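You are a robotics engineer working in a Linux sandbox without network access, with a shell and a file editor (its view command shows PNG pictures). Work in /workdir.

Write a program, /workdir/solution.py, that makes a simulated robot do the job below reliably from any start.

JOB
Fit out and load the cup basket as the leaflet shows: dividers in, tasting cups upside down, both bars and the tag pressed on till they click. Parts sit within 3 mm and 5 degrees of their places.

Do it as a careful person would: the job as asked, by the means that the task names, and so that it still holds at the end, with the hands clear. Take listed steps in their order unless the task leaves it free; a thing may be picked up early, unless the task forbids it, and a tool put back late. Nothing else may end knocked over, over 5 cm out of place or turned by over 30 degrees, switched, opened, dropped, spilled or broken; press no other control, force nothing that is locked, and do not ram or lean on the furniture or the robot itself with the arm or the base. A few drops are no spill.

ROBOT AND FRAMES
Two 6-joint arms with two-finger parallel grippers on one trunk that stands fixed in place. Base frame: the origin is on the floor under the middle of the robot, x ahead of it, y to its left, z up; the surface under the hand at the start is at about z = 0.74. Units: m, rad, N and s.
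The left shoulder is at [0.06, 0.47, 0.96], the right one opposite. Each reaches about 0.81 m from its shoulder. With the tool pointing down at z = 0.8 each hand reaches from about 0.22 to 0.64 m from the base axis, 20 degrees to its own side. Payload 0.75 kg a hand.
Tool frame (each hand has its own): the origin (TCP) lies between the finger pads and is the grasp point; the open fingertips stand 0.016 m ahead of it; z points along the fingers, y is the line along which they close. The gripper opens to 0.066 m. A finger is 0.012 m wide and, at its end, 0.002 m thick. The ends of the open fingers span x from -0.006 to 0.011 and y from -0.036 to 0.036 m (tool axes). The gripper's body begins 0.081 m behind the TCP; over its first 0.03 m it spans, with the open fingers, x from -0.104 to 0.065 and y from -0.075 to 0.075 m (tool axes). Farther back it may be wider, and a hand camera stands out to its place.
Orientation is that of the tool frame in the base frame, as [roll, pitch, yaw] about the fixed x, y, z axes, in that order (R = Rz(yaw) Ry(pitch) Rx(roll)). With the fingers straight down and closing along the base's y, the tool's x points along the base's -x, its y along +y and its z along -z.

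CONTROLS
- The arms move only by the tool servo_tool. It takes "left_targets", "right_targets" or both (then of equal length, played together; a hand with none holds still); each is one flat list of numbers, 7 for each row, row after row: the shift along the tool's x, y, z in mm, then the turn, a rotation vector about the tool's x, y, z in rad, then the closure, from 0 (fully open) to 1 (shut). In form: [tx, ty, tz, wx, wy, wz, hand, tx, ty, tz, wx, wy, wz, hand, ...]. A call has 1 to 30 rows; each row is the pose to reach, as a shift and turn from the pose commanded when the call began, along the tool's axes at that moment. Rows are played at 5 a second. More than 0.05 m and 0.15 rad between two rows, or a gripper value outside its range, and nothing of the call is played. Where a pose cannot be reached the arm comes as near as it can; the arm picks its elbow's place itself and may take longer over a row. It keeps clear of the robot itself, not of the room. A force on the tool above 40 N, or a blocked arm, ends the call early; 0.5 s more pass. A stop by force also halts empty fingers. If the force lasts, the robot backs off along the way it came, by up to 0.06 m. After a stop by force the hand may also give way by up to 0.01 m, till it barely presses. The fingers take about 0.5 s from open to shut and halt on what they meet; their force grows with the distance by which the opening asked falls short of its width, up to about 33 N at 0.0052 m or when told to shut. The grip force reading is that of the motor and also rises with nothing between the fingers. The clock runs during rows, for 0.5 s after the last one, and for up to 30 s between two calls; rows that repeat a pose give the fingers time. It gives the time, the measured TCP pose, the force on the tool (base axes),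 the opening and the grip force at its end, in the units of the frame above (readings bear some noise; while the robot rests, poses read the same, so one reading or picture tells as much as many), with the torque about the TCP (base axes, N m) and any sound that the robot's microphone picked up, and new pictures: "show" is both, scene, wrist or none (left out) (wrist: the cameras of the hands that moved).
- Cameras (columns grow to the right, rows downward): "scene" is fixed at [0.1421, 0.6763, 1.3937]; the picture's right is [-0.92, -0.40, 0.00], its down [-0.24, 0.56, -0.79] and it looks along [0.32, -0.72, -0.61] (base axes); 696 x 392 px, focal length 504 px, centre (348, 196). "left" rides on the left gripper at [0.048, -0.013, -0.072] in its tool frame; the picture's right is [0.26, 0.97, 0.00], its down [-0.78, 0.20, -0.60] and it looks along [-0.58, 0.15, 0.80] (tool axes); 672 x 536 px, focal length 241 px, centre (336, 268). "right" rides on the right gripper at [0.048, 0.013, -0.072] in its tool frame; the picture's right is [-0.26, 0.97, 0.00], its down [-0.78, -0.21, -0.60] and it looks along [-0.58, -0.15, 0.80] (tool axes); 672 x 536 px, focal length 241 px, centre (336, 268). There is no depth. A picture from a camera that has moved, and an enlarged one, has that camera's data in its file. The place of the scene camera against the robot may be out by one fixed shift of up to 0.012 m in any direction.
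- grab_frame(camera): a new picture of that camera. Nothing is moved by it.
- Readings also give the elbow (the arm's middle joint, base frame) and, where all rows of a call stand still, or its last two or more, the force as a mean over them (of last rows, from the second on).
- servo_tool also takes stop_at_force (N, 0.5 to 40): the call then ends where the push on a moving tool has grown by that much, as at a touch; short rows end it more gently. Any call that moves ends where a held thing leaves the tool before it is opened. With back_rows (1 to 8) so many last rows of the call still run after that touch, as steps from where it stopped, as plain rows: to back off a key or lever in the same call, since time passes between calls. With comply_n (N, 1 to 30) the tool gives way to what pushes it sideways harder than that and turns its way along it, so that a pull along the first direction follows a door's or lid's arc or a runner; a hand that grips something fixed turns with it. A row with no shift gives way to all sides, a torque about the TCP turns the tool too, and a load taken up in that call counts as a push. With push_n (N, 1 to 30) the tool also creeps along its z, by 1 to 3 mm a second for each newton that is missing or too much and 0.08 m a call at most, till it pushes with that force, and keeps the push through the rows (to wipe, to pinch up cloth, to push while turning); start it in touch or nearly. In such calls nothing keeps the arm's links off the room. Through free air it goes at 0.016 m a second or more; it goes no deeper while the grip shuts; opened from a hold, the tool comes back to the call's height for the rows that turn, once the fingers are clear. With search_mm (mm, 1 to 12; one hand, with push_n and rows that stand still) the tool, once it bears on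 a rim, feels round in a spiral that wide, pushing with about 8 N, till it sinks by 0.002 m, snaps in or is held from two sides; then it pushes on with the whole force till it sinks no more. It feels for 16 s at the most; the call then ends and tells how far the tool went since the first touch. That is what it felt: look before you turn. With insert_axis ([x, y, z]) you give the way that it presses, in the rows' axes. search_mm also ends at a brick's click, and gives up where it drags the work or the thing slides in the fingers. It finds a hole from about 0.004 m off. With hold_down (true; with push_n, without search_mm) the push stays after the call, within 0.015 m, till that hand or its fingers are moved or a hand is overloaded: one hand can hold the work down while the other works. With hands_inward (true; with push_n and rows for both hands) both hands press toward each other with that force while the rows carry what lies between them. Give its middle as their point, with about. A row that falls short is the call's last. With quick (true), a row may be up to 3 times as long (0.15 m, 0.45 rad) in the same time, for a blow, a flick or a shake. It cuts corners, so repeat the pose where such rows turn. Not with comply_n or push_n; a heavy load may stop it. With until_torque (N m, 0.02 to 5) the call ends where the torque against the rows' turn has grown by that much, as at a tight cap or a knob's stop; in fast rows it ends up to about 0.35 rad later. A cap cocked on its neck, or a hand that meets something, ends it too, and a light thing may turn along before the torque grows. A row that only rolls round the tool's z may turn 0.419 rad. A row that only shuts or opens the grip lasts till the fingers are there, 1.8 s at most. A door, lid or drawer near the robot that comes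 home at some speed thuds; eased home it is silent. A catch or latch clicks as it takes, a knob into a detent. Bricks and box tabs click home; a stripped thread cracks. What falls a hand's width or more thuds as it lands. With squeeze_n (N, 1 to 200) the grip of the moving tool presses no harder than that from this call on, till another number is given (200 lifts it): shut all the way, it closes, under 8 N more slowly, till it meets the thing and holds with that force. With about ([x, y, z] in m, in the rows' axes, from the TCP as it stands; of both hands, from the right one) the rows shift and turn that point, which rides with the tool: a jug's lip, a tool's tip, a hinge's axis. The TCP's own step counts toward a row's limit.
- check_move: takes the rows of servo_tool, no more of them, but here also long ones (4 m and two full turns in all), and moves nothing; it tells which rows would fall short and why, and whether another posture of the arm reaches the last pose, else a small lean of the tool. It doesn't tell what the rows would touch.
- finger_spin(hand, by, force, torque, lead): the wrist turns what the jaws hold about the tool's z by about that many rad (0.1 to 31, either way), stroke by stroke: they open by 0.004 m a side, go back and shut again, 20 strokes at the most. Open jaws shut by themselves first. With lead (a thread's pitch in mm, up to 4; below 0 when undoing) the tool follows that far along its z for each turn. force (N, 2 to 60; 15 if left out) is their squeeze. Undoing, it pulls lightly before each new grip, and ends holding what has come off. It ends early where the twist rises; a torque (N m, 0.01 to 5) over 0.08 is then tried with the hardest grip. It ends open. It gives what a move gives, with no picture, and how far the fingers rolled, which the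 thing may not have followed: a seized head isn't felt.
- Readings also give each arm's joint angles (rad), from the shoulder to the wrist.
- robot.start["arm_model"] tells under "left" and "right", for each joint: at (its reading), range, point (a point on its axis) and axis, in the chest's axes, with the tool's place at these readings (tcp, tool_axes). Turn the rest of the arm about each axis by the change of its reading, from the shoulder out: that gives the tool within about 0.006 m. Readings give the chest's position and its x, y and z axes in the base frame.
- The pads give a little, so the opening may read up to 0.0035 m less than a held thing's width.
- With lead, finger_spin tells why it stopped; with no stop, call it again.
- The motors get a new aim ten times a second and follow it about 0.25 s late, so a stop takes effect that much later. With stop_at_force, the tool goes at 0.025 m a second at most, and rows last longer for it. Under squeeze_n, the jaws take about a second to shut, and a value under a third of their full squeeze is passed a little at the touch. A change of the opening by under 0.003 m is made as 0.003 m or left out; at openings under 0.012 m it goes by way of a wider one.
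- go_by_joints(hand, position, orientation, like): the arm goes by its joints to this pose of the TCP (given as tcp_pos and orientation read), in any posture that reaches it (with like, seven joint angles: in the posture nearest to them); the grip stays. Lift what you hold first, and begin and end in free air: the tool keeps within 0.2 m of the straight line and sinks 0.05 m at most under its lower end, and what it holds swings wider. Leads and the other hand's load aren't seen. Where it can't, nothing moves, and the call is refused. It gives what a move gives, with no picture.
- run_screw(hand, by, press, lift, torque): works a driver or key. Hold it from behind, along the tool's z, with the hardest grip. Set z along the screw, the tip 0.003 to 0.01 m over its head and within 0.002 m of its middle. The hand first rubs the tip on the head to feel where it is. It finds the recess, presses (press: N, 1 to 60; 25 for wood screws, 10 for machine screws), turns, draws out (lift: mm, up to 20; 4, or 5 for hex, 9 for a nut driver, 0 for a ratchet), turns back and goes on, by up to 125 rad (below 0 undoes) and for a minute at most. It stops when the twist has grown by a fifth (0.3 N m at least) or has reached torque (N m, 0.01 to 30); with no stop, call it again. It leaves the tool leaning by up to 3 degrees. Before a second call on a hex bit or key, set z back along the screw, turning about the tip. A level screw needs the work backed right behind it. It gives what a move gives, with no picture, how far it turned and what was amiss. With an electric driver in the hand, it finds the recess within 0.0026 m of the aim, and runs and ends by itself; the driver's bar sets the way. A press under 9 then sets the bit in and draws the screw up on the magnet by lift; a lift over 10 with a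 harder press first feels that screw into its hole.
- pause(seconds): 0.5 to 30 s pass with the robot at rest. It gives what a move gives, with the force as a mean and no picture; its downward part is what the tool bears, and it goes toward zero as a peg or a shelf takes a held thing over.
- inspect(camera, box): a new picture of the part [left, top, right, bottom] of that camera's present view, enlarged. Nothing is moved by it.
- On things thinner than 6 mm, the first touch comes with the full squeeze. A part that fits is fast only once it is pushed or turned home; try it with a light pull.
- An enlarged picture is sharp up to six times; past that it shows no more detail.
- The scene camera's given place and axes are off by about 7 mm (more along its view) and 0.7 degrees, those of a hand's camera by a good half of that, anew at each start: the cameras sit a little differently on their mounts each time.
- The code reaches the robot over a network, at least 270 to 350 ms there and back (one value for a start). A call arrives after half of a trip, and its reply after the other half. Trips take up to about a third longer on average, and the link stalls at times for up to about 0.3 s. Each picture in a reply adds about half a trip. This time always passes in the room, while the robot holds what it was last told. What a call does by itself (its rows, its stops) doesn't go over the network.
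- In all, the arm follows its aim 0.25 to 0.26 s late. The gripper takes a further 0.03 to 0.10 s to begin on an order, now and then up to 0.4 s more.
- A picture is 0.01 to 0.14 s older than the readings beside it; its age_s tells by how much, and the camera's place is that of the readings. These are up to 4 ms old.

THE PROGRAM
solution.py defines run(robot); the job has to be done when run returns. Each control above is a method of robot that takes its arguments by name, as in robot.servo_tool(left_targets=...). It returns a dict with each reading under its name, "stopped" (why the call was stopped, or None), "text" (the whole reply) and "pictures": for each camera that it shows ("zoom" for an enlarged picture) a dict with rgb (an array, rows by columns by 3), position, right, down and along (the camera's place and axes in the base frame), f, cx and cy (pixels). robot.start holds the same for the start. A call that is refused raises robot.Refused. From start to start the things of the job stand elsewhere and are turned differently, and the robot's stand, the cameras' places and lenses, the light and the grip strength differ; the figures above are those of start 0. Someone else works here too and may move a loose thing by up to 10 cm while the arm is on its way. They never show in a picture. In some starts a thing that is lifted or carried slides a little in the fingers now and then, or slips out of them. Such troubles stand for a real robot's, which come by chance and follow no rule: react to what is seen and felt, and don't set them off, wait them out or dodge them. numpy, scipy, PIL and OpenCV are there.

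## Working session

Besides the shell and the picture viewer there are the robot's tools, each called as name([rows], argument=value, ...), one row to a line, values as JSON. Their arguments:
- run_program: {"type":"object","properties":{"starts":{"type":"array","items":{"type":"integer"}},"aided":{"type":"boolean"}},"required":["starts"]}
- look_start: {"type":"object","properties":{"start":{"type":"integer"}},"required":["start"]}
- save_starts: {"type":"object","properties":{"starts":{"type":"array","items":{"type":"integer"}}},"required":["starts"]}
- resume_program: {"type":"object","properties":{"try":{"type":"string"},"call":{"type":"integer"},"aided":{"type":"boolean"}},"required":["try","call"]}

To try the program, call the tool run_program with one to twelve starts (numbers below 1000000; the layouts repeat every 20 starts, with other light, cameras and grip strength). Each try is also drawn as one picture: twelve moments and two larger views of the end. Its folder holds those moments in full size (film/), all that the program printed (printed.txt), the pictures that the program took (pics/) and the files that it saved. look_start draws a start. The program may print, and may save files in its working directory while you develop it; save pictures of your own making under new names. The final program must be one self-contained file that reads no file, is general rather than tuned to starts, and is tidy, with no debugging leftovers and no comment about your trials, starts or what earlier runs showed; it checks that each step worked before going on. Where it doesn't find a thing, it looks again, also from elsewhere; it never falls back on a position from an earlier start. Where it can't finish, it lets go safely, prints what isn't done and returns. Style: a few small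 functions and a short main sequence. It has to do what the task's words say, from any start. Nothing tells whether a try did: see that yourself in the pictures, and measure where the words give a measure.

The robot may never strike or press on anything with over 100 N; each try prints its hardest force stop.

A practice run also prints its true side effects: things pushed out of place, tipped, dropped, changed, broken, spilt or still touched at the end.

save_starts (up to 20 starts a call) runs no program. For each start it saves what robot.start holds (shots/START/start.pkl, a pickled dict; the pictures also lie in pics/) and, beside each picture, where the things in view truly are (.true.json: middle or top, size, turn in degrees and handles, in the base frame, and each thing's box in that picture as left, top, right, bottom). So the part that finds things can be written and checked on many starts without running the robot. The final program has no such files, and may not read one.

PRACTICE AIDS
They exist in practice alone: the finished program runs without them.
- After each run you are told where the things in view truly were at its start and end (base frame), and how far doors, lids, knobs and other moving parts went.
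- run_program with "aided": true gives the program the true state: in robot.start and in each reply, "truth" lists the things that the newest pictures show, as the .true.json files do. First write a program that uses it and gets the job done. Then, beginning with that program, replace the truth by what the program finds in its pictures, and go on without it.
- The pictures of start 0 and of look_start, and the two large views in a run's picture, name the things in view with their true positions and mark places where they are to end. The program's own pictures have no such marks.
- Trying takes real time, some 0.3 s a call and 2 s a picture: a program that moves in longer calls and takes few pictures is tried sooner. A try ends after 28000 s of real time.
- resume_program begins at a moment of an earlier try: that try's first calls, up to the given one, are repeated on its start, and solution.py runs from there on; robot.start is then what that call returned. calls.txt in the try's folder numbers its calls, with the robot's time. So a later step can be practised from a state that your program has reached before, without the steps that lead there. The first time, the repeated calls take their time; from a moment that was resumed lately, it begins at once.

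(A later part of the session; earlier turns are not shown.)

```bash
cd /workdir && cat src/p5_job.py
```

```text
# ---------------------------------------------------------------- the parts

Grip = collections.namedtuple('Grip', 'cost width pick put')
Plan = collections.namedtuple('Plan', 'cost arm grip start end', defaults=[None] * 4)
# depth: how far a part sinks from where it first meets anything; catch: how far short it stops till it is pressed;
# turns: those that leave it the same; rough: grips that only serve to shift or right it; rests: ways to lie
Kind = collections.namedtuple('Kind', 'name shape grips depth catch turns squeeze rough rests',
                              defaults=(0, [flat(), flat(yaw=np.pi)], 200, [], [flat()]))
TILTS, STEEP = (10, 16, 22, 27, 32, 37, 42), (42, 48, 55, 62, 69, 90, 111, 125, 135)


def grips(width, points, azimuths=(90,), tilts=TILTS, rolls=(0,), leans=(0,)):
    """Ways to pinch a part with the fingertips: the tool's pose on it, and that at which it is to be let go.

    With a lean, the part is let go aslant and a little higher, and drops onto its face by itself.
    """
    found = []
    for point, azimuth, tilt, roll, lean in itertools.product(points, azimuths, tilts, rolls, leans):
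        tool = tool_pose((0, 0, 0), azimuth, tilt) @ pose((-3.8, 0, -14))
        lift = abs(lean) / 4 * pose(turn=rad((0, roll + 2 * lean, 0)))[:3, 2]
        pick, put = pose(point, rad((0, roll, 0))) @ tool, pose(point + lift, rad((0, roll + lean, 0))) @ tool
        cost = (min(abs(tilt), 45) / 22) ** 2 + abs(point[1]) / 30 + (point[2] - points[0][2]) / 2.5
        found.append(Grip(cost, width, pick, put))
    return found


def either_way(angles):
    return [sign * angle for angle in angles for sign in (1, -1)]


LONG_DIVIDER = Kind('long divider', LONG, grips(4, [(0, -y, 24) for y in (0, 12, 52, 66)]), 38)
SHORT_DIVIDER = Kind('short divider', SHORT, grips(4, [(0, -y, 24) for y in (20, 30, 42)]), 42)
TASTING_CUP = Kind(
    'cup', CUP, grips(50, [(0, 0, z) for z in (45, 49, 53)]), 42, 0, [flat(yaw=k * np.pi / 12) for k in range(24)], 18,
    rough=(grips(50, [(0, 0, 45), (0, 0, 51)], tilts=(48, 55)) + grips(51, [(0, 0, 40)], tilts=either_way(STEEP))
           + grips(54, [(0, 0, 22)], tilts=either_way((125, 135)))),
    rests=[flat()] + [resting(CUP, 0, roll, 0) for roll in (93.9, -93.9, 180)])
HOLDING_BAR = Kind(
    'bar', BAR, grips(18, [(0, -y, 7) for y in (0, 20, 36, 55, 72, 86)]), 10.5, 3,
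    rough=(grips(18, [(0, -y, 13) for y in (40, 90)], tilts=(20, 32), rolls=either_way((15, 26)))
           + [grip for width, x, z, roll in ((16, 4, 8, 90), (16, -4, 8, -90), (18, 0, 5, 180))
              for grip in grips(width, [(x, -y, z) for y in (0, 40, 80)], tilts=(0, 12, 24, 34, 42), rolls=[roll],
                                leans=(0, -35, 35))]),
    rests=[flat()] + [resting(BAR, 0, roll, 0) for roll in (90, -90, 180)])
NAME_TAG = Kind(
    'tag', TAG, grips(15, [(0, 0, 19)]) + grips(32, [(0, 0, 22.5)], [0]), 16, 4,
    rough=(grips(15, [(0, 0, 19)], tilts=(0, *either_way(STEEP)))
           + grips(32, [(0, 0, 19)], [0], tilts=either_way(STEEP))),
    rests=[flat()] + [resting(TAG, x, y, 0) for x, y in ((0, 90), (0, -90), (90, 0), (-90, 0), (0, 180))])
BASKET_WALL = Kind('basket', BASKET, grips(4, [(-74, y, 31) for y in (-85, -60, 60, 85)], (-90, 90)), 0, turns=[flat()])

STEPS = ([(LONG_DIVIDER, flat(z=7.8))] + [(SHORT_DIVIDER, flat(0, y, 7.8, np.pi / 2)) for y in (36, -36)]
         + [(TASTING_CUP, flat(side * x, y, 8)) for side, y in ((1, -72), (-1, 0), (1, 72)) for x in (36, -36)]
         + [(HOLDING_BAR, flat(x, 0, 71.7)) for x in (-36, 36)] + [(NAME_TAG, flat(-96, 0, 20.2))])


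def centre(T, shape):
    return carry(T, (shape.points.min(0) + shape.points.max(0)) / 2)


def tumble(T):
    """0 for a part that stands as it should, 1 for one on its side, 2 for one that is wrong way up."""
    return round(1 - T[2, 2])


def rolled(T, angle):
    """A bar's pose, rolled about its length."""
    return T @ flat(z=8) @ pose(turn=(0, rad(angle), 0)) @ flat(z=-8)


def play_of(part):
    """How far a part may be from where it is thought to be: between fingers it can only slide and pivot."""
    if part.shape is CUP:
        return 2, 2, 3, .04, .04, 0
    closing = abs(part.T[1, :3]).round() if part.holder.shape is not BASKET else np.array([1, 0, 0])
    return np.r_[3 - 2.5 * closing, .05 * closing + (0, 0, .01)]


def align(views, basket, part, scene):
    """Fit the basket and a part in or over it, in the frame of the first view; gives how well."""
    locate(views[1:], basket, (4, 4, 2, .005, .005, .025), scene, (1, 3))
    watched, camera = basket.T, views[1].camera
    spreads = {basket: (2, 2, 1.5, .005, .005, .01), camera: (2, 2, 2, .006, .006, .006)}
    if locate(views[:1], basket, (3, 3, 3, .008, .008, .008), scene, (1,)) > .55:
        camera.T = basket.T @ inv(watched) @ camera.T
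    else:
        basket.T = watched
        fit(views, spreads, scene, (3, 2, 1.5))
    spreads[part] = play_of(part)
    locate(views, part, spreads[part], scene)
    return fit(views, spreads, scene, (1.5, 1))


def seated(misses, limit):
    """Whether a part whose points are so far from their places is in place."""
    return norm(misses.mean(0)) < limit and abs(misses[:, 2]).max() < limit + 1.2


class Bench:
    """The arms and what is known of the things on the table."""

    def __init__(self, robot):
        self.arms, self.rack, self.fitted = [Arm(robot, 'left'), Arm(robot, 'right')], Thing(RACK, None), []
        self.arms[0].mate, self.arms[1].mate = self.arms[::-1]
        self.loose = [Thing(shape, flat(x, 0, 5), self.rack) for shape, x in ((LONG, 0), (SHORT, -34), (SHORT, 34))]
        self.basket = self.table = self.edge = self.stands = self.origin = None
        self.span, self.farthest, self.sidesteps = (), 535, itertools.cycle((0, 0, 28, -22, -8, 30, -16))
        self.in_vain = []  # where the wrist was in grips that failed

    def scene(self):
        return [self.basket, self.rack, *self.loose, *self.fitted]

    def park(self, arm):
        arm.opening = 66
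        if arm.off(arm.rest) > 20:
            arm.travel(arm.rest, 900)

    def level(self):
        """Take the basket to stand flat on the table."""
        self.basket.T = flat(*self.basket.T[:2, 3], self.table, heading(self.basket.T))

    def overview(self):
        """Views of the table from three places for each hand; they differ from one time to the next."""
        views, (x, y, z) = [], self.basket.T[:3, 3] + (0, next(self.sidesteps), 0)
        for arm in self.arms:
            self.park(arm.mate)
            arm.opening = 66
            for dx, dy, *way in ((-60, 290, 90, 0, 380), (-170, 140, 0, 0, 380), (-175, 0, 90, 12, 260)):
                arm.travel(arm.aim((x + dx, y + dy * arm.side, z), *way), z + 160)
                views.append(arm.look())
        return views

    def find(self, views, shape, count, middle, half):
        """Up to count things of a shape that stand on the table, or cups that lie on it."""
        rests, basket = TASTING_CUP.rests[:3] if shape is CUP else [flat()], shape is not BASKET and self.basket
        found = [T for rest in rests for T in scan(views, shape, (*middle, self.table), half, count + 2, rest, basket)]
        rated, things = [(sum(rate(view, shape, T[None], 2.5)[0] for view in views), T) for T in found], []
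        for score, T in sorted(rated, key=lambda pair: -pair[0]):
            gaps = [shape.distances(carry(inv(thing.T), [centre(T, shape)])).min() for thing in things]
            if score > (1.1 if shape is CUP else .6) and min(gaps, default=9) > 8:
                things.append(Thing(shape, T))
                fit(views, {things[-1]: on_table(shape, T, 3, .02)}, (), (4, 3, 2))
        return things[:count]

    def survey(self):
        """Find the basket, the rack and the parts that are not yet fitted."""
        views, left = self.overview(), [kind.shape for kind, _ in STEPS[len(self.fitted):]]
        self.basket.T = first(self.find(views, BASKET, 1, self.basket.T[:2, 3], (140, 140)), 'basket').T
        if SHORT in left:
            self.rack.T = first(self.find(views, RACK, 1, self.rack.T[:2, 3], (130, 170)), 'rack').T
        self.loose = [thing for thing in self.loose if thing.holder and thing.doubts < 2
                      or thing.holder is self.rack and refind(views, thing, self.scene()) > .3]
        for shape in {CUP, BAR, TAG}.intersection(left):
            missing = left.count(shape) - sum(thing.shape is shape for thing in self.loose)
            self.loose += self.find(views, shape, missing, (480, self.basket.T[1, 3]), (300, 480))
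        for kind, place in STEPS[len(self.fitted):][:left.count(left[0])]:
            if sum(thing.shape is kind.shape for thing in self.loose) < left.count(kind.shape):
                fallen_in = Thing(kind.shape, place, self.basket)
                self.loose += [fallen_in] * bool(refind(views, fallen_in, self.scene(), ()) > .55)
        ys = np.concatenate([self.span, *(carry(thing.world(), thing.shape.points)[:, 1] for thing in self.scene())])
        self.span = ys.min(), ys.max()
        if self.edge is None:
            self.edge = table_edge(views, self.rack.T[:3, 3])
            self.stands = [thing.T[:2, 3] for thing in self.scene() if not thing.holder]

    def room(self, points, but=()):
        """How far the points keep from all things but the given ones, and from what stands beside the job's span."""
        near = points[points[:, 2] < self.table + 130]
        x, y, z = near.T
        rooms = [np.maximum(np.minimum(y - min(self.span), max(self.span) - y) + 50, z - self.table - 40)]
        rooms += [thing.shape.distances(carry(inv(thing.world()), near)).ravel() for thing in self.scene()
                  if thing not in but and (norm(near - thing.world()[:3, 3], axis=1) < 180).any()]
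        return np.concatenate(rooms).min(initial=40)

    def strain(self, arm, T, opening, but=()):
        """How awkward a pose is for the hand; infinite where it is out of reach or has no room."""
        wrist = wrist_from_shoulder(arm.side, T)
        span = max(norm(wrist), norm(wrist + (0, 0, 40)))
        if span > REACH or wrist[0] < 125 or meets_stand(T) or T[2, 2] > -.3:
            return np.inf
        q, points = inverse(arm.side, T), carry(T, hand_shape(arm.side, opening).points)
        room, roll = 3 * (points[:, 2].min() - self.table), max(abs(q[5]), abs(heading(T) - q[0]))
        if q[2] > 2.6 or not .35 < q[4] < 2.1 or abs(q[3]) > 1.7 or roll > 2.3 or room < 2.5:
            return np.inf
        room, slant = min(room, self.room(points, but)), 10 * abs(T[2, 1]) + 6 * ramp(T[2, 2], -.74, -.34)
        if room < 2.5:
            return np.inf
        failures = sum(norm(wrist - other) < 30 for other in self.in_vain)
        return 6 * ramp(span, 550, REACH) ** 2 + 4 * ramp(room, 7, 2.5) + roll / 4 + slant + 5 * failures

    def plan(self, kind, part, start, end, rough=()):
        """The easiest way to take a part from one pose to another; its cost is infinite if there is none."""
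        best = Plan(np.inf)
        for grip, arm in itertools.product([*kind.grips, *rough], self.arms):
            cost, chosen = grip.cost, []
            for T, tool, play in ((start, grip.pick, 16), (end, grip.put, 8)):
                if cost < best.cost:
                    strains = [self.strain(arm, T @ turn @ tool, grip.width + play, [part]) for turn in kind.turns]
                    cost, chosen = cost + min(strains), chosen + [kind.turns[np.argmin(strains)]]
            if cost < best.cost:
                best = Plan(cost, arm, grip, *chosen)
        return best

    def free_spots(self, part, rests, place):
        """Spots on the table where a part has room to rest in one of the given ways, those nearest its way first."""
        points = [(*(a + b) / 2, self.table) for a, b in itertools.combinations_with_replacement(self.stands, 2)]
        points.sort(key=lambda point: norm(part.world()[:3, 3] - point) + norm(place[:3, 3] - point))
        for point, rest, yaw in itertools.product(points, rests, rad([0, -45, 45, 90])):
            spot = flat(*point, yaw)
            if not yaw or on_table(part.shape, rest, 0, 1).any():
                if self.room(carry(spot @ rest, part.shape.points), [part]) > 18:
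                    yield spot, rest

    def onward(self, kind, part, spot, rest, place):
        """What it costs to fit a part that rests on a spot, after righting it there."""
        if not tumble(rest):
            return min(self.plan(kind, part, spot, place).cost, 20 if tumble(part.world()) else np.inf)
        ways = [(self.plan(kind, part, spot @ rest, spot @ better, kind.rough), better)
                for better in kind.rests if tumble(better) < tumble(rest)]
        return min((plan.cost + self.onward(kind, part, spot, better, place) for plan, better in ways if plan.arm),
                   default=np.inf)

    def route(self, kind, part, place):
        """The plan for a part's next move and its end: the place, else a spot on the table that helps; or None."""
        here = part.world()
        direct = self.plan(kind, part, here, place)
        if direct.arm:
            return direct, place
        for level in range(tumble(here) + 1):
            spots = self.free_spots(part, [rest for rest in kind.rests if tumble(rest) == level], place)
            plans = ((self.plan(kind, part, here, spot @ rest, kind.rough), spot, rest) for spot, rest in spots)
            ways = ((plan.cost + self.onward(kind, part, spot, rest, place), plan, spot @ rest)
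                    for plan, spot, rest in plans if plan.arm)
            ways = list(itertools.islice((way for way in ways if way[0] < np.inf), 5))
            if ways:
                return min(ways, key=lambda way: way[0])[1:]

    def approach(self, kind, part, plan):
        """Come down over a part, seeing on the way just where it is; false if it lies otherwise than was thought."""
        arm, grip = plan.arm, plan.start @ plan.grip.pick
        self.park(arm.mate)
        arm.opening = 66
        arm.travel(flat(z=50) @ part.world() @ grip @ flat(z=-35), self.table + 150)
        for widths, allowed in (((1, 2, 3), 25), ((), 6), ((), 6)):
            before, view = part.world(), arm.look(carry(part.world(), part.shape.points), 25)
            support, middle = refind([view], part, self.scene(), widths), (*centre(before, part.shape)[:2], self.table)
            if widths and support < .6 and not part.holder and kind is not HOLDING_BAR:
                if refind_fallen([view], part, kind.rests, middle, self.scene(), support):
                    return False
            if support < .3 or norm(part.world() - before) > allowed:
                part.T, part.doubts = part.T @ inv(part.world()) @ before, part.doubts + 1
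                raise Trouble(f'the {kind.name} is no longer where it was')
            T, arm.opening = part.world() @ grip, min(66, plan.grip.width + 16)
            if arm.off(flat(z=24) @ T) < 7:
                return True
            arm.move(flat(z=40) @ T, flat(z=24) @ T, step=12)
        raise Trouble(f'the hand does not get over the {kind.name}')

    def take(self, kind, part, plan):
        """Grip a part and check its width; false if it lies otherwise than was thought."""
        if not self.approach(kind, part, plan):
            return False
        arm, width, T = plan.arm, plan.grip.width, part.world() @ (plan.start @ plan.grip.pick)
        T = flat(z=-7 * abs(T[2, 1])) @ T  # in a slanting grip the upper finger must still catch hold
        self.in_vain.append(wrist_from_shoulder(arm.side, T))
        arm.move(T, step=6, stop_at_force=25)
        arm.settle(T, 2)
        arm.grip(0, squeeze_n=kind.squeeze)
        if kind is HOLDING_BAR and abs(arm.gap + 1.1 + width - 34) < .9:  # its other width: it is a quarter turn over
            part.T = rolled(part.T, 90)
            self.let_go(arm)
            return False
        if abs(arm.gap + 1.1 - width) > 2 + width / 25:
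            part.doubts += 1
            raise Trouble(f'the {kind.name} is not gripped')
        self.in_vain.pop()
        return True

    def let_go(self, arm):
        """Open the fingers a little, draw them clear, then open them wide."""
        arm.grip(min(66, arm.gap + 9))
        back = arm.hand.T @ flat(z=-18)
        arm.move(back, flat(z=54) @ back, step=12)
        arm.grip(66)

    def drag(self, kind, handle, shifts):
        """Slide a thing, with what holds it, along the table by the first of the shifts that is free."""
        base = handle.holder or handle
        things = [thing for thing in self.scene() if base in (thing, thing.holder)]
        points = np.vstack([carry(thing.world(), thing.shape.points[::3]) for thing in things])
        shift = next((s for s in shifts if all(self.room(points + k * s, things) > 3 for k in (1, .7, .4))), 0)
        plan = self.plan(kind, handle, handle.world(), handle.world())
        if norm(shift) > 8 and plan.arm:
            if not self.take(kind, handle, plan):
                raise Trouble(f'the {kind.name} has been moved')
            plan.arm.move(flat(*shift) @ plan.arm.hand.T, step=8)
            self.let_go(plan.arm)
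            base.T = flat(*shift) @ base.T

    def draw_in(self):
        """Bring the basket within easy reach, first making room by easing the rack toward the table's edge."""
        (x, y), rack = self.basket.T[:2, 3], self.rack.T[:2, 3]
        shifts = [s for s in box(range(-45, 1, 5), range(-25, 26, 5), [0]) if abs(s[1]) <= -.6 * s[0]
                  and norm(rack + s[:2] - self.stands[1]) < 45.5 and rack[0] + s[0] > self.edge + 32]
        shifts.sort(key=lambda s: max(0, rack[0] + s[0] - 350) + .3 * norm(s))
        for part in self.loose:
            if part.shape is LONG and part.holder is self.rack:
                self.drag(LONG_DIVIDER, part, shifts)
        shifts = box(range(-130, 1, 2), range(-60, 61, 10), [0])
        far = np.maximum(x + shifts[:, 0] - 515, 0)
        aside = np.maximum(abs(y + shifts[:, 1] - 50 + .5 * far) - 10, 0)
        self.drag(BASKET_WALL, self.basket, shifts[np.argsort(far + .6 * aside + .2 * norm(shifts, axis=1))])
        self.farthest = max(self.farthest, self.basket.T[0, 3] + 15)

    def bring(self, arm, part, T):
        """Carry the held part to T: off the table, away from the leaflet, and no higher than the way demands."""
        start, goal = flat(z=26) @ arm.hand.T, T @ inv(part.T)
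        back = flat(x=min(0, max(goal[0, 3], self.basket.T[0, 3]) - start[0, 3])) @ start
        way = [start, *between(start, back, 25), *between(back, flat(z=start[2, 3] - goal[2, 3]) @ goal, 25)]
        held = carry(part.T, part.shape.points[::4])
        drooping = held - .25 * np.outer(abs(held @ part.T[:3, 1]), start[2, :3])  # should it pivot in the fingers
        points, lifts = np.vstack([held, drooping, arm.hand.shape.points]), [0]
        for P in way:
            lifts.append(next(z for z in range(lifts[-1], 300, 5) if self.room(carry(flat(z=z) @ P, points), [part])
                              > 12 + .08 * np.ptp(part.shape.points[:, 1])))
        lifts = np.maximum(lifts[2:] + lifts[-1:], [0] * (len(way) - 1) + [goal[2, 3] - start[2, 3]])
        arm.move(*(flat(z=z) @ P for z, P in zip(lifts, way)), goal, step=22)

    def put_down(self, arm, part, spot):
        """Set the held part down on a spot and let go."""
        T = spot.world() @ inv(part.T)
        self.bring(arm, part, flat(z=26) @ spot.world())
        arm.settle(flat(z=26) @ T)
        arm.move(flat(z=1) @ T, step=6)
        part.T, part.holder = spot.T, spot.holder
        self.let_go(arm)

    def fetch(self, kind, place):
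        """Pick up a part for a place, first shifting or righting it on the table if need be; gives it and the plan."""
        parts = [thing for thing in self.loose if thing.shape is kind.shape]
        parts = [thing for thing in parts if thing.holder is self.basket] or parts
        parts.sort(key=lambda thing: thing.world()[1, 3] - norm(thing.world()[:3, 3] - shoulder(1)))
        for _ in range(8):
            routes = ((part, self.route(kind, part, place)) for part in parts)
            part, (plan, end) = first((pair for pair in routes if pair[1]), f'{kind.name} within reach')
            if self.take(kind, part, plan):
                self.origin = Thing(part.shape, part.T @ plan.start, part.holder)
                part.T, part.holder = inv(plan.grip.put), plan.arm.hand
                if end is place:
                    return part, plan
                self.put_down(plan.arm, part, Thing(part.shape, end @ plan.end))
        raise Trouble(f'the {kind.name} is not set right')

    def watch(self, arm, part, place):
        """See with both hands how a part lies to the basket; gives how far its points are from their places."""
        watcher, basket = arm.mate, self.basket
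        if watcher.off(watcher.rest) < 20:
            watcher.move(watcher.aim(carry(basket.T, (-15, 0, 45)), 65, 45, 370))
        views = [a.look(around(basket.T, (105, 125), 95)) for a in (arm, watcher)]
        before = views[1].camera.T = views[1].camera.T @ watcher.bias
        if align(views, basket, part, [*self.scene(), arm.hand]) < .25:
            raise Trouble('the part is not seen at the basket')
        watcher.bias = watcher.bias @ pose(*twist(inv(before) @ views[1].camera.T).reshape(2, 3) / 2)
        return carry(inv(basket.T) @ part.world() - place, part.shape.points)

    def lower(self, kind, part, arm, place):
        """Line the held part up with its place and sink it in, looking at each stage."""
        sinkings = 0
        for _ in range(14):
            misses = self.watch(arm, part, place)
            goal, heights = self.basket.T @ place @ inv(part.T), misses[:, 2]
            if heights.max() < kind.depth - 2.5 and np.ptp(heights) < 6 or self.clicked():
                if sinkings == 3 or self.clicked() or seated(misses - (0, 0, kind.catch), 1.5 + kind.catch / 3):
                    return
                if kind is TASTING_CUP:
                    arm.move(flat(z=8) @ goal, step=6)
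                    arm.settle(flat(z=8) @ goal)
                arm.move(flat(z=kind.catch - 1) @ goal, step=5)
                sinkings += 1
            elif heights.min() < kind.depth + 1:
                arm.move(flat(z=kind.depth + 12 - heights.min()) @ arm.hand.T, step=10)
            elif norm(wrist_from_shoulder(arm.side, goal)) > REACH + 5:
                raise Trouble(f'the {kind.name} has slid too far in the fingers')
            else:
                arm.move(flat(z=kind.depth + 5) @ goal, step=8)
                arm.settle(flat(z=kind.depth + 5) @ goal)
                arm.move(flat(z=kind.depth - 7) @ goal, step=4)
        raise Trouble(f'the {kind.name} jams')

    def press_home(self, part, arm, misses, force):
        """Press on a part with shut fingertips, where it stands proudest."""
        _, ys, zs = part.shape.points.T
        spot = carry(part.world(), (0, np.average(ys, weights=np.maximum(misses[:, 2], .5)), zs.max()))
        ways = [(tilt, tool_pose(spot, azimuth, tilt) @ pose((-8, 0, -16)))
                for azimuth in range(-90, 91, 15) for tilt in TILTS]
        T = min(ways, key=lambda way: (way[0] / 22) ** 2 + min(99, self.strain(arm, way[1], 0, [part])))[1]
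        arm.opening = 0
        arm.travel(flat(z=7) @ T, T[2, 3] + 50)
        arm.settle(flat(z=7) @ T)
        arm.move(T, step=3)
        arm.press(T, force)
        arm.move(flat(z=25) @ T, flat(z=70) @ T, step=14)
        arm.grip(66)

    def seat(self, kind, part, arm, place):
        """See that a part that was let go is in its place, pressing it on till it clicks if it has a catch."""
        for force in (22, 27, 31):
            if self.clicked():
                return
            misses = self.watch(arm, part, place)
            if seated(misses, 2.3) and not kind.catch:
                return
            if kind is TASTING_CUP or not seated(misses * (1, 1, 0), 5):
                raise Trouble(f'the {kind.name} is beside its place')
            self.press_home(part, arm, misses, force if kind.catch else force / 2)
        if not self.clicked():
            if kind is HOLDING_BAR and seated(misses, 3):  # it looks the same upside down, but does not click so
                part.T = rolled(part.T, 180)
            raise Trouble(f'the {kind.name} is not seated')

    def fit_part(self, kind, place):
        """Take a part of a kind to its place in the basket."""
        self.level()
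        if not self.clicked():
            part, plan = self.fetch(kind, self.basket.T @ place)
            self.bring(plan.arm, part, flat(z=kind.depth + 14) @ self.basket.T @ place @ plan.end)
            self.lower(kind, part, plan.arm, place @ plan.end)
            part.T, part.holder = inv(self.basket.T) @ part.world(), self.basket
            self.let_go(plan.arm)
            self.seat(kind, part, plan.arm, place @ plan.end)
        self.loose = [thing for thing in self.loose if thing.holder is not self.basket or thing.shape is not kind.shape]
        self.fitted.append(Thing(kind.shape, place, self.basket))
        for arm in self.arms:
            arm.clicked = False

    def clicked(self):
        """Whether the part in work has a catch and was heard to click."""
        return STEPS[len(self.fitted)][0].catch > 0 and any(arm.clicked for arm in self.arms)

    def withdraw(self):
        """Put back what a hand still holds, open it, and take both hands clear."""
        for arm in self.arms:
            for part in [thing for thing in self.loose if thing.holder is arm.hand]:
                arm.grip(0)
                if arm.gap > 1.5 and not self.clicked():
                    self.put_down(arm, part, self.origin)
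                part.T, part.holder = self.origin.T, self.origin.holder
            if arm.opening == 0:
                self.let_go(arm)
            if arm.command is not None:
                self.park(arm)
            arm.swing(arm.rest)


def first(things, name):
    """The first of some things, of which there must be one."""
    for thing in things:
        return thing
    raise Trouble(f'no {name} is found')


def table_edge(views, start):
    """The x at which the table ends, going from a point on it toward the robot."""
    line, drops = start - np.outer(np.arange(55, 200, 4), (1, 0, 0)), 0
    for view, y in itertools.product(views, (-90, 0, 90)):
        at = view.pixels(carry(inv(view.camera.T), line + (0, y, 0)))
        drops = drops + np.diff(view.sample(at[None], 'light')[0]) * view.shows(at)[1:] * view.shows(at)[:-1]
    return line[drops.argmin(), 0]


def work(bench):
    """Look round, then go on with the job from where it stands."""
    bench.withdraw()
    if bench.basket is None:
        bench.basket = Thing(BASKET, calibrate(bench.arms))
        bench.table, bench.rack.T = bench.basket.T[2, 3], flat(x=-175) @ bench.basket.T
    bench.survey()
    if bench.basket.T[0, 3] > bench.farthest:
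        bench.draw_in()
        bench.survey()
    for kind, place in STEPS[len(bench.fitted):]:
        bench.fit_part(kind, place)


def persist(step, bench, tries):
    """Take a step anew till it goes through without trouble."""
    for _ in range(tries):
        try:
            return step(bench)
        except (Trouble, ValueError) as trouble:
            print('Trouble:', trouble)


def run(robot):
    """Do the job, end with both hands open and clear, and tell what is left undone."""
    bench = Bench(robot)
    persist(work, bench, 12)
    persist(Bench.withdraw, bench, 3)
    left = [kind.name for kind, _ in STEPS[len(bench.fitted):]]
    print('Not done: ' + ', '.join(left) if left else 'Done.')
```

```bash
cd /workdir && cat src/p0_head.py src/p1_shapes.py src/p2_vision.py
```

```text
"""Fit out and load the cup basket: dividers, cups, bars and tag.

Lengths are in mm and poses are 4 x 4 matrices. Things are measured by fitting the edges of
their shapes to the hand cameras' pictures; the idle hand watches the working one.
"""
import collections
import functools
import itertools

import cv2
import numpy as np
from scipy.optimize import least_squares
from scipy.spatial import ConvexHull
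from scipy.spatial.transform import Rotation

inv, norm, rad = np.linalg.inv, np.linalg.norm, np.radians


class Trouble(Exception):
    """A step that did not work."""


# ---------------------------------------------------------------- poses

def pose(shift=(0, 0, 0), turn=(0, 0, 0)):
    T = np.eye(4)
    T[:3, :3], T[:3, 3] = cv2.Rodrigues(np.array(turn, float))[0], shift
    return T


def poses(twists):
    """Many poses at once, from rows of a shift and a rotation vector."""
    T = np.tile(np.eye(4), (len(twists), 1, 1))
    T[:, :3, :3], T[:, :3, 3] = Rotation.from_rotvec(twists[:, 3:]).as_matrix(), twists[:, :3]
    return T


def flat(x=0, y=0, z=0, yaw=0):
    """A pose that is turned about the upright alone."""
    return pose((x, y, z), (0, 0, yaw))


def twist(T):
    """The shift and the rotation vector of a pose."""
    return np.r_[T[:3, 3], Rotation.from_matrix(T[:3, :3]).as_rotvec()]


def carry(T, points):
    """Points given in a pose's frame, in the frame round it."""
    return np.asarray(points) @ T[:3, :3].T + T[:3, 3]


def heading(T):
    return np.arctan2(-T[0, 1], T[1, 1])


def unit(v):
    return v / (norm(v, axis=-1, keepdims=True) + 1e-12)


def ramp(value, low, high):
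    """0 up to low, 1 from high on, and evenly in between."""
    return np.clip((value - low) / (high - low), 0, 1)


# ---------------------------------------------------------------- shapes

def box(xs, ys, zs):
    return np.array(list(itertools.product(xs, ys, zs)), float)


def rounded(xs, ys, zs, radius):
    """A box with rounded edges."""
    corners, ball = box(xs, ys, zs), unit(box((0, 1), (0, 1), (0, 1))[1:])
    return (corners[:, None] + radius * np.sign(corners - corners.mean(0))[:, None] * (ball - 1)).reshape(-1, 3)


def sheet(*outline):
    """A piece of divider, from its corners along y and z."""
    return np.array([(x, y, z) for x in (-2, 2) for y, z in outline], float)


def mirrored(*pieces):
    return [piece * (1, side, 1) for piece in pieces for side in (-1, 1)]


def circle(radius, z):
    angle = np.arange(36) * np.pi / 18
    return np.c_[radius * np.cos(angle), radius * np.sin(angle), np.full(36, z)]


def hole(middle, a, b, normal):
    """The four sides of a hole with half widths a and b, as marks."""
    corners = np.add(middle, np.array([[-1, -1], [1, -1], [1, 1], [-1, 1]]) @ [a, b])
    return [(.85 * p + .15 * q, .15 * p + .85 * q, normal) for p, q in zip(corners, np.roll(corners, 1, 0))]


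class Shape:
    """Convex pieces and marks on them, kept as planes and edge points. The key is a plainer shape to search by."""

    def __init__(self, colour, pieces, marks=(), step=2.5, key=None):
        hulls = [ConvexHull(piece) for piece in pieces]
        planes = [np.unique(hull.equations.round(6), axis=0) for hull in hulls]
        self.colour, self.key = colour, key or self
        self.planes, self.firsts = np.vstack(planes), np.cumsum([0, *map(len, planes[:-1])])
        edges = [(a, b, n, n, -1) for a, b, n in marks]
        for k, hull in enumerate(hulls):
            normals = hull.equations[:, :3]
            for (i, corner), j in np.ndenumerate(hull.neighbors):
                if i < j and normals[i] @ normals[j] < .99999:
                    edges.append((*hull.points[np.delete(hull.simplices[i], corner)], normals[i], normals[j], k))
        a, b, n1, n2, owner = (np.array(column) for column in zip(*edges))
        lengths = norm(b - a, axis=1)
        at = np.arange(step / 2, lengths.sum(), step)
        i = np.searchsorted(lengths.cumsum(), at)
        points = b[i] + (a - b)[i] * ((lengths.cumsum()[i] - at) / lengths[i])[:, None]
        buried = (self.distances(points) < .01) & (owner[i, None] != np.arange(len(pieces))) & (owner[i, None] >= 0)
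        self.points, i = points[~buried.any(1)], i[~buried.any(1)]
        self.along, self.faces, self.outward = unit(b - a)[i], np.stack([n1[i], n2[i]]), unit(n1 + n2)[i]
        self.lengthwise = (abs(self.along[:, 1]) > .9) & (abs(self.points[:, 1]) < .9 * self.points[:, 1].max())
        self.sharp = (owner[i] < 0) | ((n1 * n2).sum(1)[i] < .3)

    def distances(self, points):
        """For each point and piece, about how far the point lies outside it."""
        return np.maximum.reduceat(points @ self.planes[:, :3].T + self.planes[:, 3], self.firsts, 1)

    def hides(self, points, eye):
        """Which points lie behind one of the pieces, or deep in it."""
        near, far = (p @ self.planes[:, :3].T + self.planes[:, 3] for p in (points + 2 * unit(eye - points), eye))
        cuts = near / (near - far + 1e-9)
        enter = np.maximum.reduceat(np.where(near >= far, cuts, 0), self.firsts, 1)
        leave = np.minimum.reduceat(np.where(near < far, cuts, 1), self.firsts, 1)
        return (np.maximum(enter, 0) < leave).any(1)

    def edges_from(self, eye, i=slice(None)):
        """Which points lie on the outline and which on a crease that faces the eye."""
        first, second = (eye @ n[i].T > (n[i] * self.points[i]).sum(1) for n in self.faces)
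        return first != second, first & second & self.sharp[i]


def basket_shape():
    """The basket's x runs away from the tag's holder, its y along the bars; heights count from its feet's tops."""
    pieces, marks = [box((-72, 72), (-108, 108), (0, 4))], []
    for s in (-1, 1):
        pieces += [box((s * 72, s * 76), (-112, 112), (0, 40)), box((-72, 72), (s * 108, s * 112), (0, 40)),
                   box((-103, -89), (s * 16.4, s * 20.7), (3, 29.4))]
        for k in (-1, 1):
            x = 36 * k
            pieces += [box((k * 2.3, k * 5.6), (s * 103, s * 108), (4, 38.6)),
                       box((x - 13.5, x + 13.5), (s * 112, s * 124), (0, 67)),
                       box((x - 13.5, x + 13.5), (s * 119.9, s * 124), (67, 78))]
            for m in (-1, 1):
                pieces += [box((s * 67, s * 72), (x + m * 2.3, x + m * 5.6), (4, 38.6)),
                           box((x + m * 9.3, x + m * 13.5), (s * 109.6, s * 119.9), (67, 74.3))]
        for y in (-72, 0, 72):
            for i, j in itertools.product((-20, 0, 20), range(-22, 23, 11)):
                marks += hole((36 * s + i, y + j, 4), (7.8, 0, 0), (0, 2.8, 0), (0, 0, 1))
            for j, (x, side) in itertools.product((-18, -6, 6, 18), ((76, 1), (71.9, -1))):
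                marks += hole((s * x, y + j, 23.3), (0, 3, 0), (0, 0, 8.75), (s * side, 0, 0))
    pieces += [box((-105, -76), (-21, 21), (0, 3)), box((-97.9, -94.3), (-16.4, 16.4), (3, 26.4))]
    blocks = [box((-76, 76), (-112, 112), (0, 40)), box((-104, -76), (-21, 21), (0, 31)),
              *mirrored(*(box((x - 13.5, x + 13.5), (112, 124), (0, 78)) for x in (-36, 36)))]
    feet = (0, 0, 3.5)
    return Shape('blue', np.add(pieces, feet), [(a + feet, b + feet, normal) for a, b, normal in marks], 3.5,
                 Shape('blue', np.add(blocks, feet)))


def cup_shape():
    """A cup that stands on its rim, with the edges of its band as marks."""
    band = [(p, q, unit(p * (1, 1, 0))) for ring in (circle(27.85, 9.5), circle(27.55, 13.7))
            for p, q in zip(ring, np.roll(ring, 1, 0))]
    rings = (28.5, 0), (24.5, 58.6), (23.25, 61.55), (20.3, 62.8)
    return Shape('cream', [np.vstack([circle(*ring) for ring in rings])], band)


def long_shape():
    end, slot, top = 107.5, 20.3, 41.5
    lower = sheet((-end, slot), (-end, 3), (3 - end, 0), (end - 3, 0), (end, 3), (end, slot))
    middle = sheet((-33.6, slot), (-33.6, top - 2), (-31.6, top), (31.6, top), (33.6, top - 2), (33.6, slot))
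    outer = sheet((38.4, slot), (38.4, top - 2), (40.4, top), (end, top), (end, slot))
    return Shape(None, [lower, middle, *mirrored(outer)], step=1.5)


def short_shape():
    end, slot, top = 71.4, 21, 41.5
    upper = sheet((-end, slot), (-end, top), (end, top), (end, slot))
    leg = sheet((2.4, slot), (2.4, 2), (4.4, 0), (end - 3, 0), (end, 3), (end, slot))
    return Shape(None, [upper, *mirrored(leg)], step=1.5)


def rack_shape():
    base = [box((-46.5, 46.5), (-60.3, 60.3), (0, 3))]
    pegs = mirrored(*(box((x + 3 * s, x + 7.3 * s), (45.3, 58.7), (3, 20)) for x in (-34, 0, 34) for s in (-1, 1)))
    return Shape('dark', base + pegs, key=Shape('dark', base))


def finger(side, length):
    """The corners of a finger's wedge, from its tip back by the given length."""
    tip, back = box((-.9, 8.6), (0, side * 2.5), [16]), box((-9.8, 13.9), (side * 2.4, side * 12.6), [-9])
    return np.vstack([tip, tip + (back - tip) * length / 25])


@functools.lru_cache
def hand_shape(side, gap):
    """The fingers, the camera and the gripper's body."""
    return Shape(None, [finger(s, 97) + (0, s * gap / 2, 0) for s in (-1, 1)]
                 + [box((39, 65), (-26 * side, 0), (-93, -67)), box((-104, 45), (-75, 75), (-200, -81))], step=6)


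def resting(shape, *turn):
    """The pose of a shape that is rolled over by so many degrees and set down with its middle over the origin."""
    T = pose(turn=rad(turn))
    low, high = carry(T, shape.points).min(0), carry(T, shape.points).max(0)
    return flat(*-(low + high)[:2] / 2, -low[2]) @ T


BASKET, CUP, LONG, SHORT, RACK = basket_shape(), cup_shape(), long_shape(), short_shape(), rack_shape()
BAR = Shape('orange', [rounded((-9, 9), (-118.7, 118.7), (0, 16), 1.8)])
TAG = Shape('green', [rounded((-7.5, 7.5), (-16, 16), (12, 27.8), 1.4)]
            + [box((s * 2.2, s * 7.5), (-16, 16), (0, 12)) for s in (-1, 1)], step=1)
FINGERTIPS = Shape('dark', [finger(s, 25) + (0, 33 * s, 0) for s in (-1, 1)], step=1)


# ---------------------------------------------------------------- seeing

class Thing:
    """A shape at a pose in its holder's frame."""

    def __init__(self, shape, T, holder=None):
        self.shape, self.T, self.holder, self.doubts = shape, T, holder, 0

    def world(self):
        return self.holder.world() @ self.T if self.holder else self.T


def colour_cast(picture):
    """How a camera tints grey, from a picture of the mostly grey room."""
    rgb = picture['rgb'].reshape(-1, 3).astype(np.float32)
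    logs = np.log(rgb[(rgb.min(1) > 60) & (rgb.max(1) < 245)] + 8)
    return np.median(logs - logs.mean(1, keepdims=True), 0)


class View:
    """A picture, its camera, and how much each pixel has each colour."""

    def __init__(self, picture, camera, cast):
        self.camera, self.f = camera, picture['f']
        self.centre = np.array([picture['cx'], picture['cy']]) - .5
        rgb = cv2.GaussianBlur(picture['rgb'].astype(np.float32), (0, 0), .8)
        self.image = np.sqrt(rgb / 255 + .01)
        self.clear = np.pad(np.ones(np.subtract(rgb.shape[:2], 8), np.uint8), 4)
        r, g, b = np.moveaxis(np.log(rgb + 8) - cast, 2, 0)
        grey = (r + g + b) / 3
        self.colours = {'blue': ramp(b - r, .25, .55), 'green': ramp(g - np.maximum(r, b), .12, .3),
                        'orange': ramp(r - g, .22, .42) * ramp(r - b, .5, .8), 'dark': ramp(grey, 5.1, 4.1),
                        'cream': ramp((r + g) / 2 - b, .02, .12) * ramp(abs(r - g), .25, .15) * ramp(grey, 3.8, 4.2),
                        'light': grey}

    def relative(self, thing):
        return inv(self.camera.world()) @ thing.world()

    def pixels(self, points):
        """Where points in the camera's frame show."""
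        return self.centre + self.f * points[..., :2] / np.maximum(points[..., 2:], 1)

    def blank(self, corners):
        """Rule out what lies behind a convex body, given in the camera's frame."""
        outline = cv2.convexHull(np.clip(self.pixels(corners), -2e4, 2e4).astype(np.int32))
        cv2.fillConvexPoly(self.clear, outline, 0)
        cv2.polylines(self.clear, [outline], True, 0, int(4 + self.f / 60))

    def shows(self, pixels):
        u, v = np.moveaxis(np.clip(pixels, 0, np.subtract(self.clear.shape[::-1], 1)).astype(int), -1, 0)
        return self.clear[v, u] > 0

    def sample(self, pixels, colour=None):
        image = self.colours[colour] if colour else self.image
        return cv2.remap(image, pixels.astype(np.float32), None, cv2.INTER_LINEAR, borderMode=cv2.BORDER_REPLICATE)


def visible_edges(view, thing, scene):
    """The indices of the thing's edge points that are in sight, and which of them are on its outline."""
    shape, C = thing.shape, view.relative(thing)
    outline, crease = shape.edges_from(inv(C)[:3, 3])
    i = np.flatnonzero((outline | crease) & view.shows(view.pixels(carry(C, shape.points))))
    for other in {thing, *scene}:
        D = inv(view.relative(other))
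        if other.shape.distances(D[None, :3, 3]).min() > 0:
            i = i[~other.shape.hides(carry(D @ C, shape.points[i]), D[:3, 3])]
    return i, outline[i]


def match_edges(view, thing, scene, reach):
    """Look across each visible edge point, by up to reach mm, for an edge in the picture."""
    shape, C = thing.shape, view.relative(thing)
    i, outline = visible_edges(view, thing, scene)
    points = carry(C, shape.points[i])
    at, zoom = view.pixels(points), view.f / points[:, 2]
    along = unit(view.pixels(points + shape.along[i] @ C[:3, :3].T) - at)
    across = along[:, ::-1] * (-1, 1)
    across *= np.sign(((view.pixels(points + shape.outward[i] @ C[:3, :3].T) - at) * across).sum(1) + 1e-9)[:, None]
    if not len(i):
        return i, at, across, zoom, np.zeros(0, bool)
    step = np.maximum(reach * zoom, 2)[:, None] / 12
    offsets, half = np.arange(-13, 14) * step, np.maximum(step, .8)

    def profile(shift, colour=None):
        line = at[:, None] + (offsets + shift)[..., None] * across[:, None]
        return sum(view.sample(line + k * along[:, None], colour) for k in (-1, 0, 1)) / 3

    contrast = norm(profile(half) - profile(-half), axis=2)
    merit = np.minimum(contrast, .1) * np.exp(-1.5 * (np.arange(-13, 14) / 12) ** 2)
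    if shape.colour:
        inner, outer = profile(-half - 1.5, shape.colour), profile(half + 1.5, shape.colour)
        merit *= .15 + ramp(np.where(outline[:, None], 1.2 * inner - outer, np.maximum(inner, outer)), .05, .5)
    before, here, after = contrast[:, :-2], contrast[:, 1:-1], contrast[:, 2:]
    merit = merit[:, 1:-1] * (here >= before) * (here > after) * (here > .015)
    peak = (np.arange(len(i)), merit.argmax(1))
    fine = (before - after)[peak] / (2 * np.minimum((before - 2 * here + after)[peak], -1e-9))
    found = merit[peak] > 0
    offset = np.where(found, peak[1] - 12 + fine, 0)[:, None] * step
    return i, at + offset * across, across, zoom, found


def fit(views, spreads, scene=(), reaches=(4, 2.5, 1.5, 1)):
    """Move things and cameras, each by about its spread, till the things' edges lie on the pictures'.

    Gives the share of edge points that ended on an edge, for the thing, or the ends of one, that fits worst.
    """
    things, starts = [thing for thing in spreads if thing.shape], [thing.T for thing in spreads]
    scale = np.ravel(list(spreads.values()))
    state, free = np.zeros(len(scale)), np.flatnonzero(scale)

    def errors(state):
        for thing, T, part in zip(spreads, starts, (state * scale).reshape(-1, 2, 3)):
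            thing.T = T @ pose(*part)
        return np.concatenate([((view.pixels(carry(view.relative(thing), thing.shape.points[i])) - at) * across).sum(1)
                               / (.3 + .2 * reach * zoom) for view, thing, i, at, across, zoom, _ in sights])

    for reach in reaches:
        sights = [(view, thing, *match_edges(view, thing, scene, reach)) for view in views for thing in things]
        trust = np.concatenate([sight[-1] * min(1, 150 / (1 + sight[-1].sum())) for sight in sights])
        for _ in range(3):
            error = errors(state)
            slopes = np.array([errors(state + 1e-4 * np.eye(len(state))[k]) - error for k in free]) / 1e-4
            weighted = slopes * trust / (1 + error ** 2)
            state[free] -= np.linalg.solve(weighted @ slopes.T + np.eye(len(free)), weighted @ error + state[free])
        good = (abs(errors(state)) < 1.2) & (trust > 0)
    group = np.concatenate([2 * things.index(thing) + thing.shape.lengthwise[i] for _, thing, i, *_ in sights])
    hits, counts = (np.bincount(group, weights, 2 * len(things)).reshape(-1, 2).cumsum(1) for weights in (good, None))
    return (hits / np.maximum(counts, 8)).min()


def rate(view, shape, places, width):
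    """How well the shape's outline parts its colour from the rest at each of many places."""
    if len(places) > 1000:
        return np.concatenate([rate(view, shape, half, width) for half in np.array_split(places, 2)])
    C, shape = inv(view.camera.world()) @ places, shape.key
    i = np.arange(0, len(shape.points), 1 + len(shape.points) // 300)
    outline = shape.edges_from(inv(C)[:, :3, 3], i)[0]
    (rows, columns), picked, spots = view.clear.shape, np.flatnonzero(outline), []
    for side in (-width, width):
        points = np.c_[shape.points[i] + side * shape.outward[i], np.ones(len(i))].T.astype(np.float32)
        x, y, z = ((C[:, axis].astype(np.float32) @ points).take(picked) for axis in range(3))
        u, v = (np.clip(view.f * a / np.maximum(z, 1) + centre + .5, 0, size - 1).astype(int)
                for a, centre, size in zip((x, y), view.centre, (columns, rows)))
        spots.append(v * columns + u)
    image = view.colours[shape.colour].ravel() if shape.colour else view.image.reshape(-1, 3)
    step = image.take(spots[0], 0) - image.take(spots[1], 0)
    step = (step if shape.colour else np.minimum(8 * norm(step, axis=1), 1)) * view.clear.take(spots[1])
    return np.bincount(picked // len(i), step, len(places)) / np.maximum(outline.sum(1), 1)


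def seek(views, shape, T, spread, widths):
    """The best-rated place near T, by drawing ever closer round the best of many random places."""
    random, mean, root = np.random.default_rng(0), np.zeros(6), np.diag(spread)
    for width in widths:
        twists = mean + random.normal(size=(1500, 6)) @ root
        scores = sum(rate(view, shape, T @ poses(twists), width) for view in views)
        best = twists[np.argsort(scores - .003 * norm(twists / np.add(spread, 1e-9), axis=1) ** 2)[-40:]]
        mean = best.mean(0)
        root = 1.2 * np.linalg.qr((best - mean) / len(best) ** .5, 'r')
    return T @ pose(mean[:3], mean[3:])


def locate(views, thing, spread, scene, widths=(1, 2, 3)):
    """Fit a thing from where it is thought to be, else from likely places ever farther off; gives how well."""
    start, world, fits = thing.T, thing.world(), []
    for width in (0, *widths):
        if width:
            likely = seek(views, thing.shape, world, np.multiply(spread, width), (3, 2.5, 2, 1.5, 1))
            thing.T = start @ inv(world) @ likely
        fits.append((fit(views, {thing: spread}, scene, (4, 3, 2, 1.5, 1)) - .08 * (width > 0), thing.T))
        if fits[-1][0] > .75:
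            break
    support, thing.T = max(fits, key=lambda fitted: fitted[0])
    return support


def on_table(shape, T, shift, turn):
    """The spread of a shape that can only slide and turn on the table."""
    up = abs(T[2, :3]).round()
    return np.r_[shift * (1 - up), turn * up * (1, 1, shape is not CUP)]


def scan(views, shape, middle, half, count, rest=np.eye(4), basket=None):
    """Up to count places, best first, where the shape seems to rest on the table round the middle."""
    size = np.ptp(carry(rest, shape.key.points), axis=0)
    step = np.clip(size.max() / 20, 4, 8)
    xs, ys = (np.arange(m - h, m + h, step) for m, h in zip(middle, half))
    spots, tinted = box(xs, ys, [middle[2]]).reshape(len(xs), len(ys), 3), False
    for view, side in itertools.product(views, (-.4, -.2, .2, .4)):
        at = view.pixels(carry(inv(view.camera.world()), spots + size * (side, 0, .5)))
        tinted |= view.shows(at) & (view.sample(at, shape.colour) > (.15 if shape is RACK else .4))
    if basket:
        tinted &= (abs(carry(inv(basket.T), spots)) > (80, 120, np.inf)).any(2)
    if not tinted.any():
        return []
    spread = on_table(shape, rest, step, 3 * step / size.max())
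    yaws = np.arange(-np.pi / 2, np.pi / 2, spread[3:].max() or np.pi)
    places = poses(np.array([(*spot, 0, 0, yaw) for spot in spots[tinted] for yaw in yaws])) @ rest
    scores, found = sum(rate(view, shape, places, step) for view in views), []
    while len(found) < count and scores.max() > .15:
        found.append(seek(views, shape, places[scores.argmax()], spread, (step, 3, 2)))
        scores[shape.distances(carry(inv(found[-1]), places[:, :3, 3])).min(1) < 15] = 0
    return found


def refind(views, thing, scene, widths=(1, 2, 3)):
    """Fit a thing that rests about where it was; gives how well."""
    return locate(views, thing, on_table(thing.shape, thing.world(), 3, .025), scene, widths)


def refind_fallen(views, thing, rests, middle, scene, support):
    """Give a thing another way of resting near the middle, if that fits clearly better; tells whether it did."""
    fits = [(max(support + .15, .55), thing.T)]
    for rest in rests:
        for T in scan(views, thing.shape, middle, (30, 30), 1, rest):
            thing.T = T
            fits.append((refind(views, thing, scene, (1,)), thing.T))
    thing.T = max(fits, key=lambda fitted: fitted[0])[1]
    return thing.T is not fits[0][1]
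```

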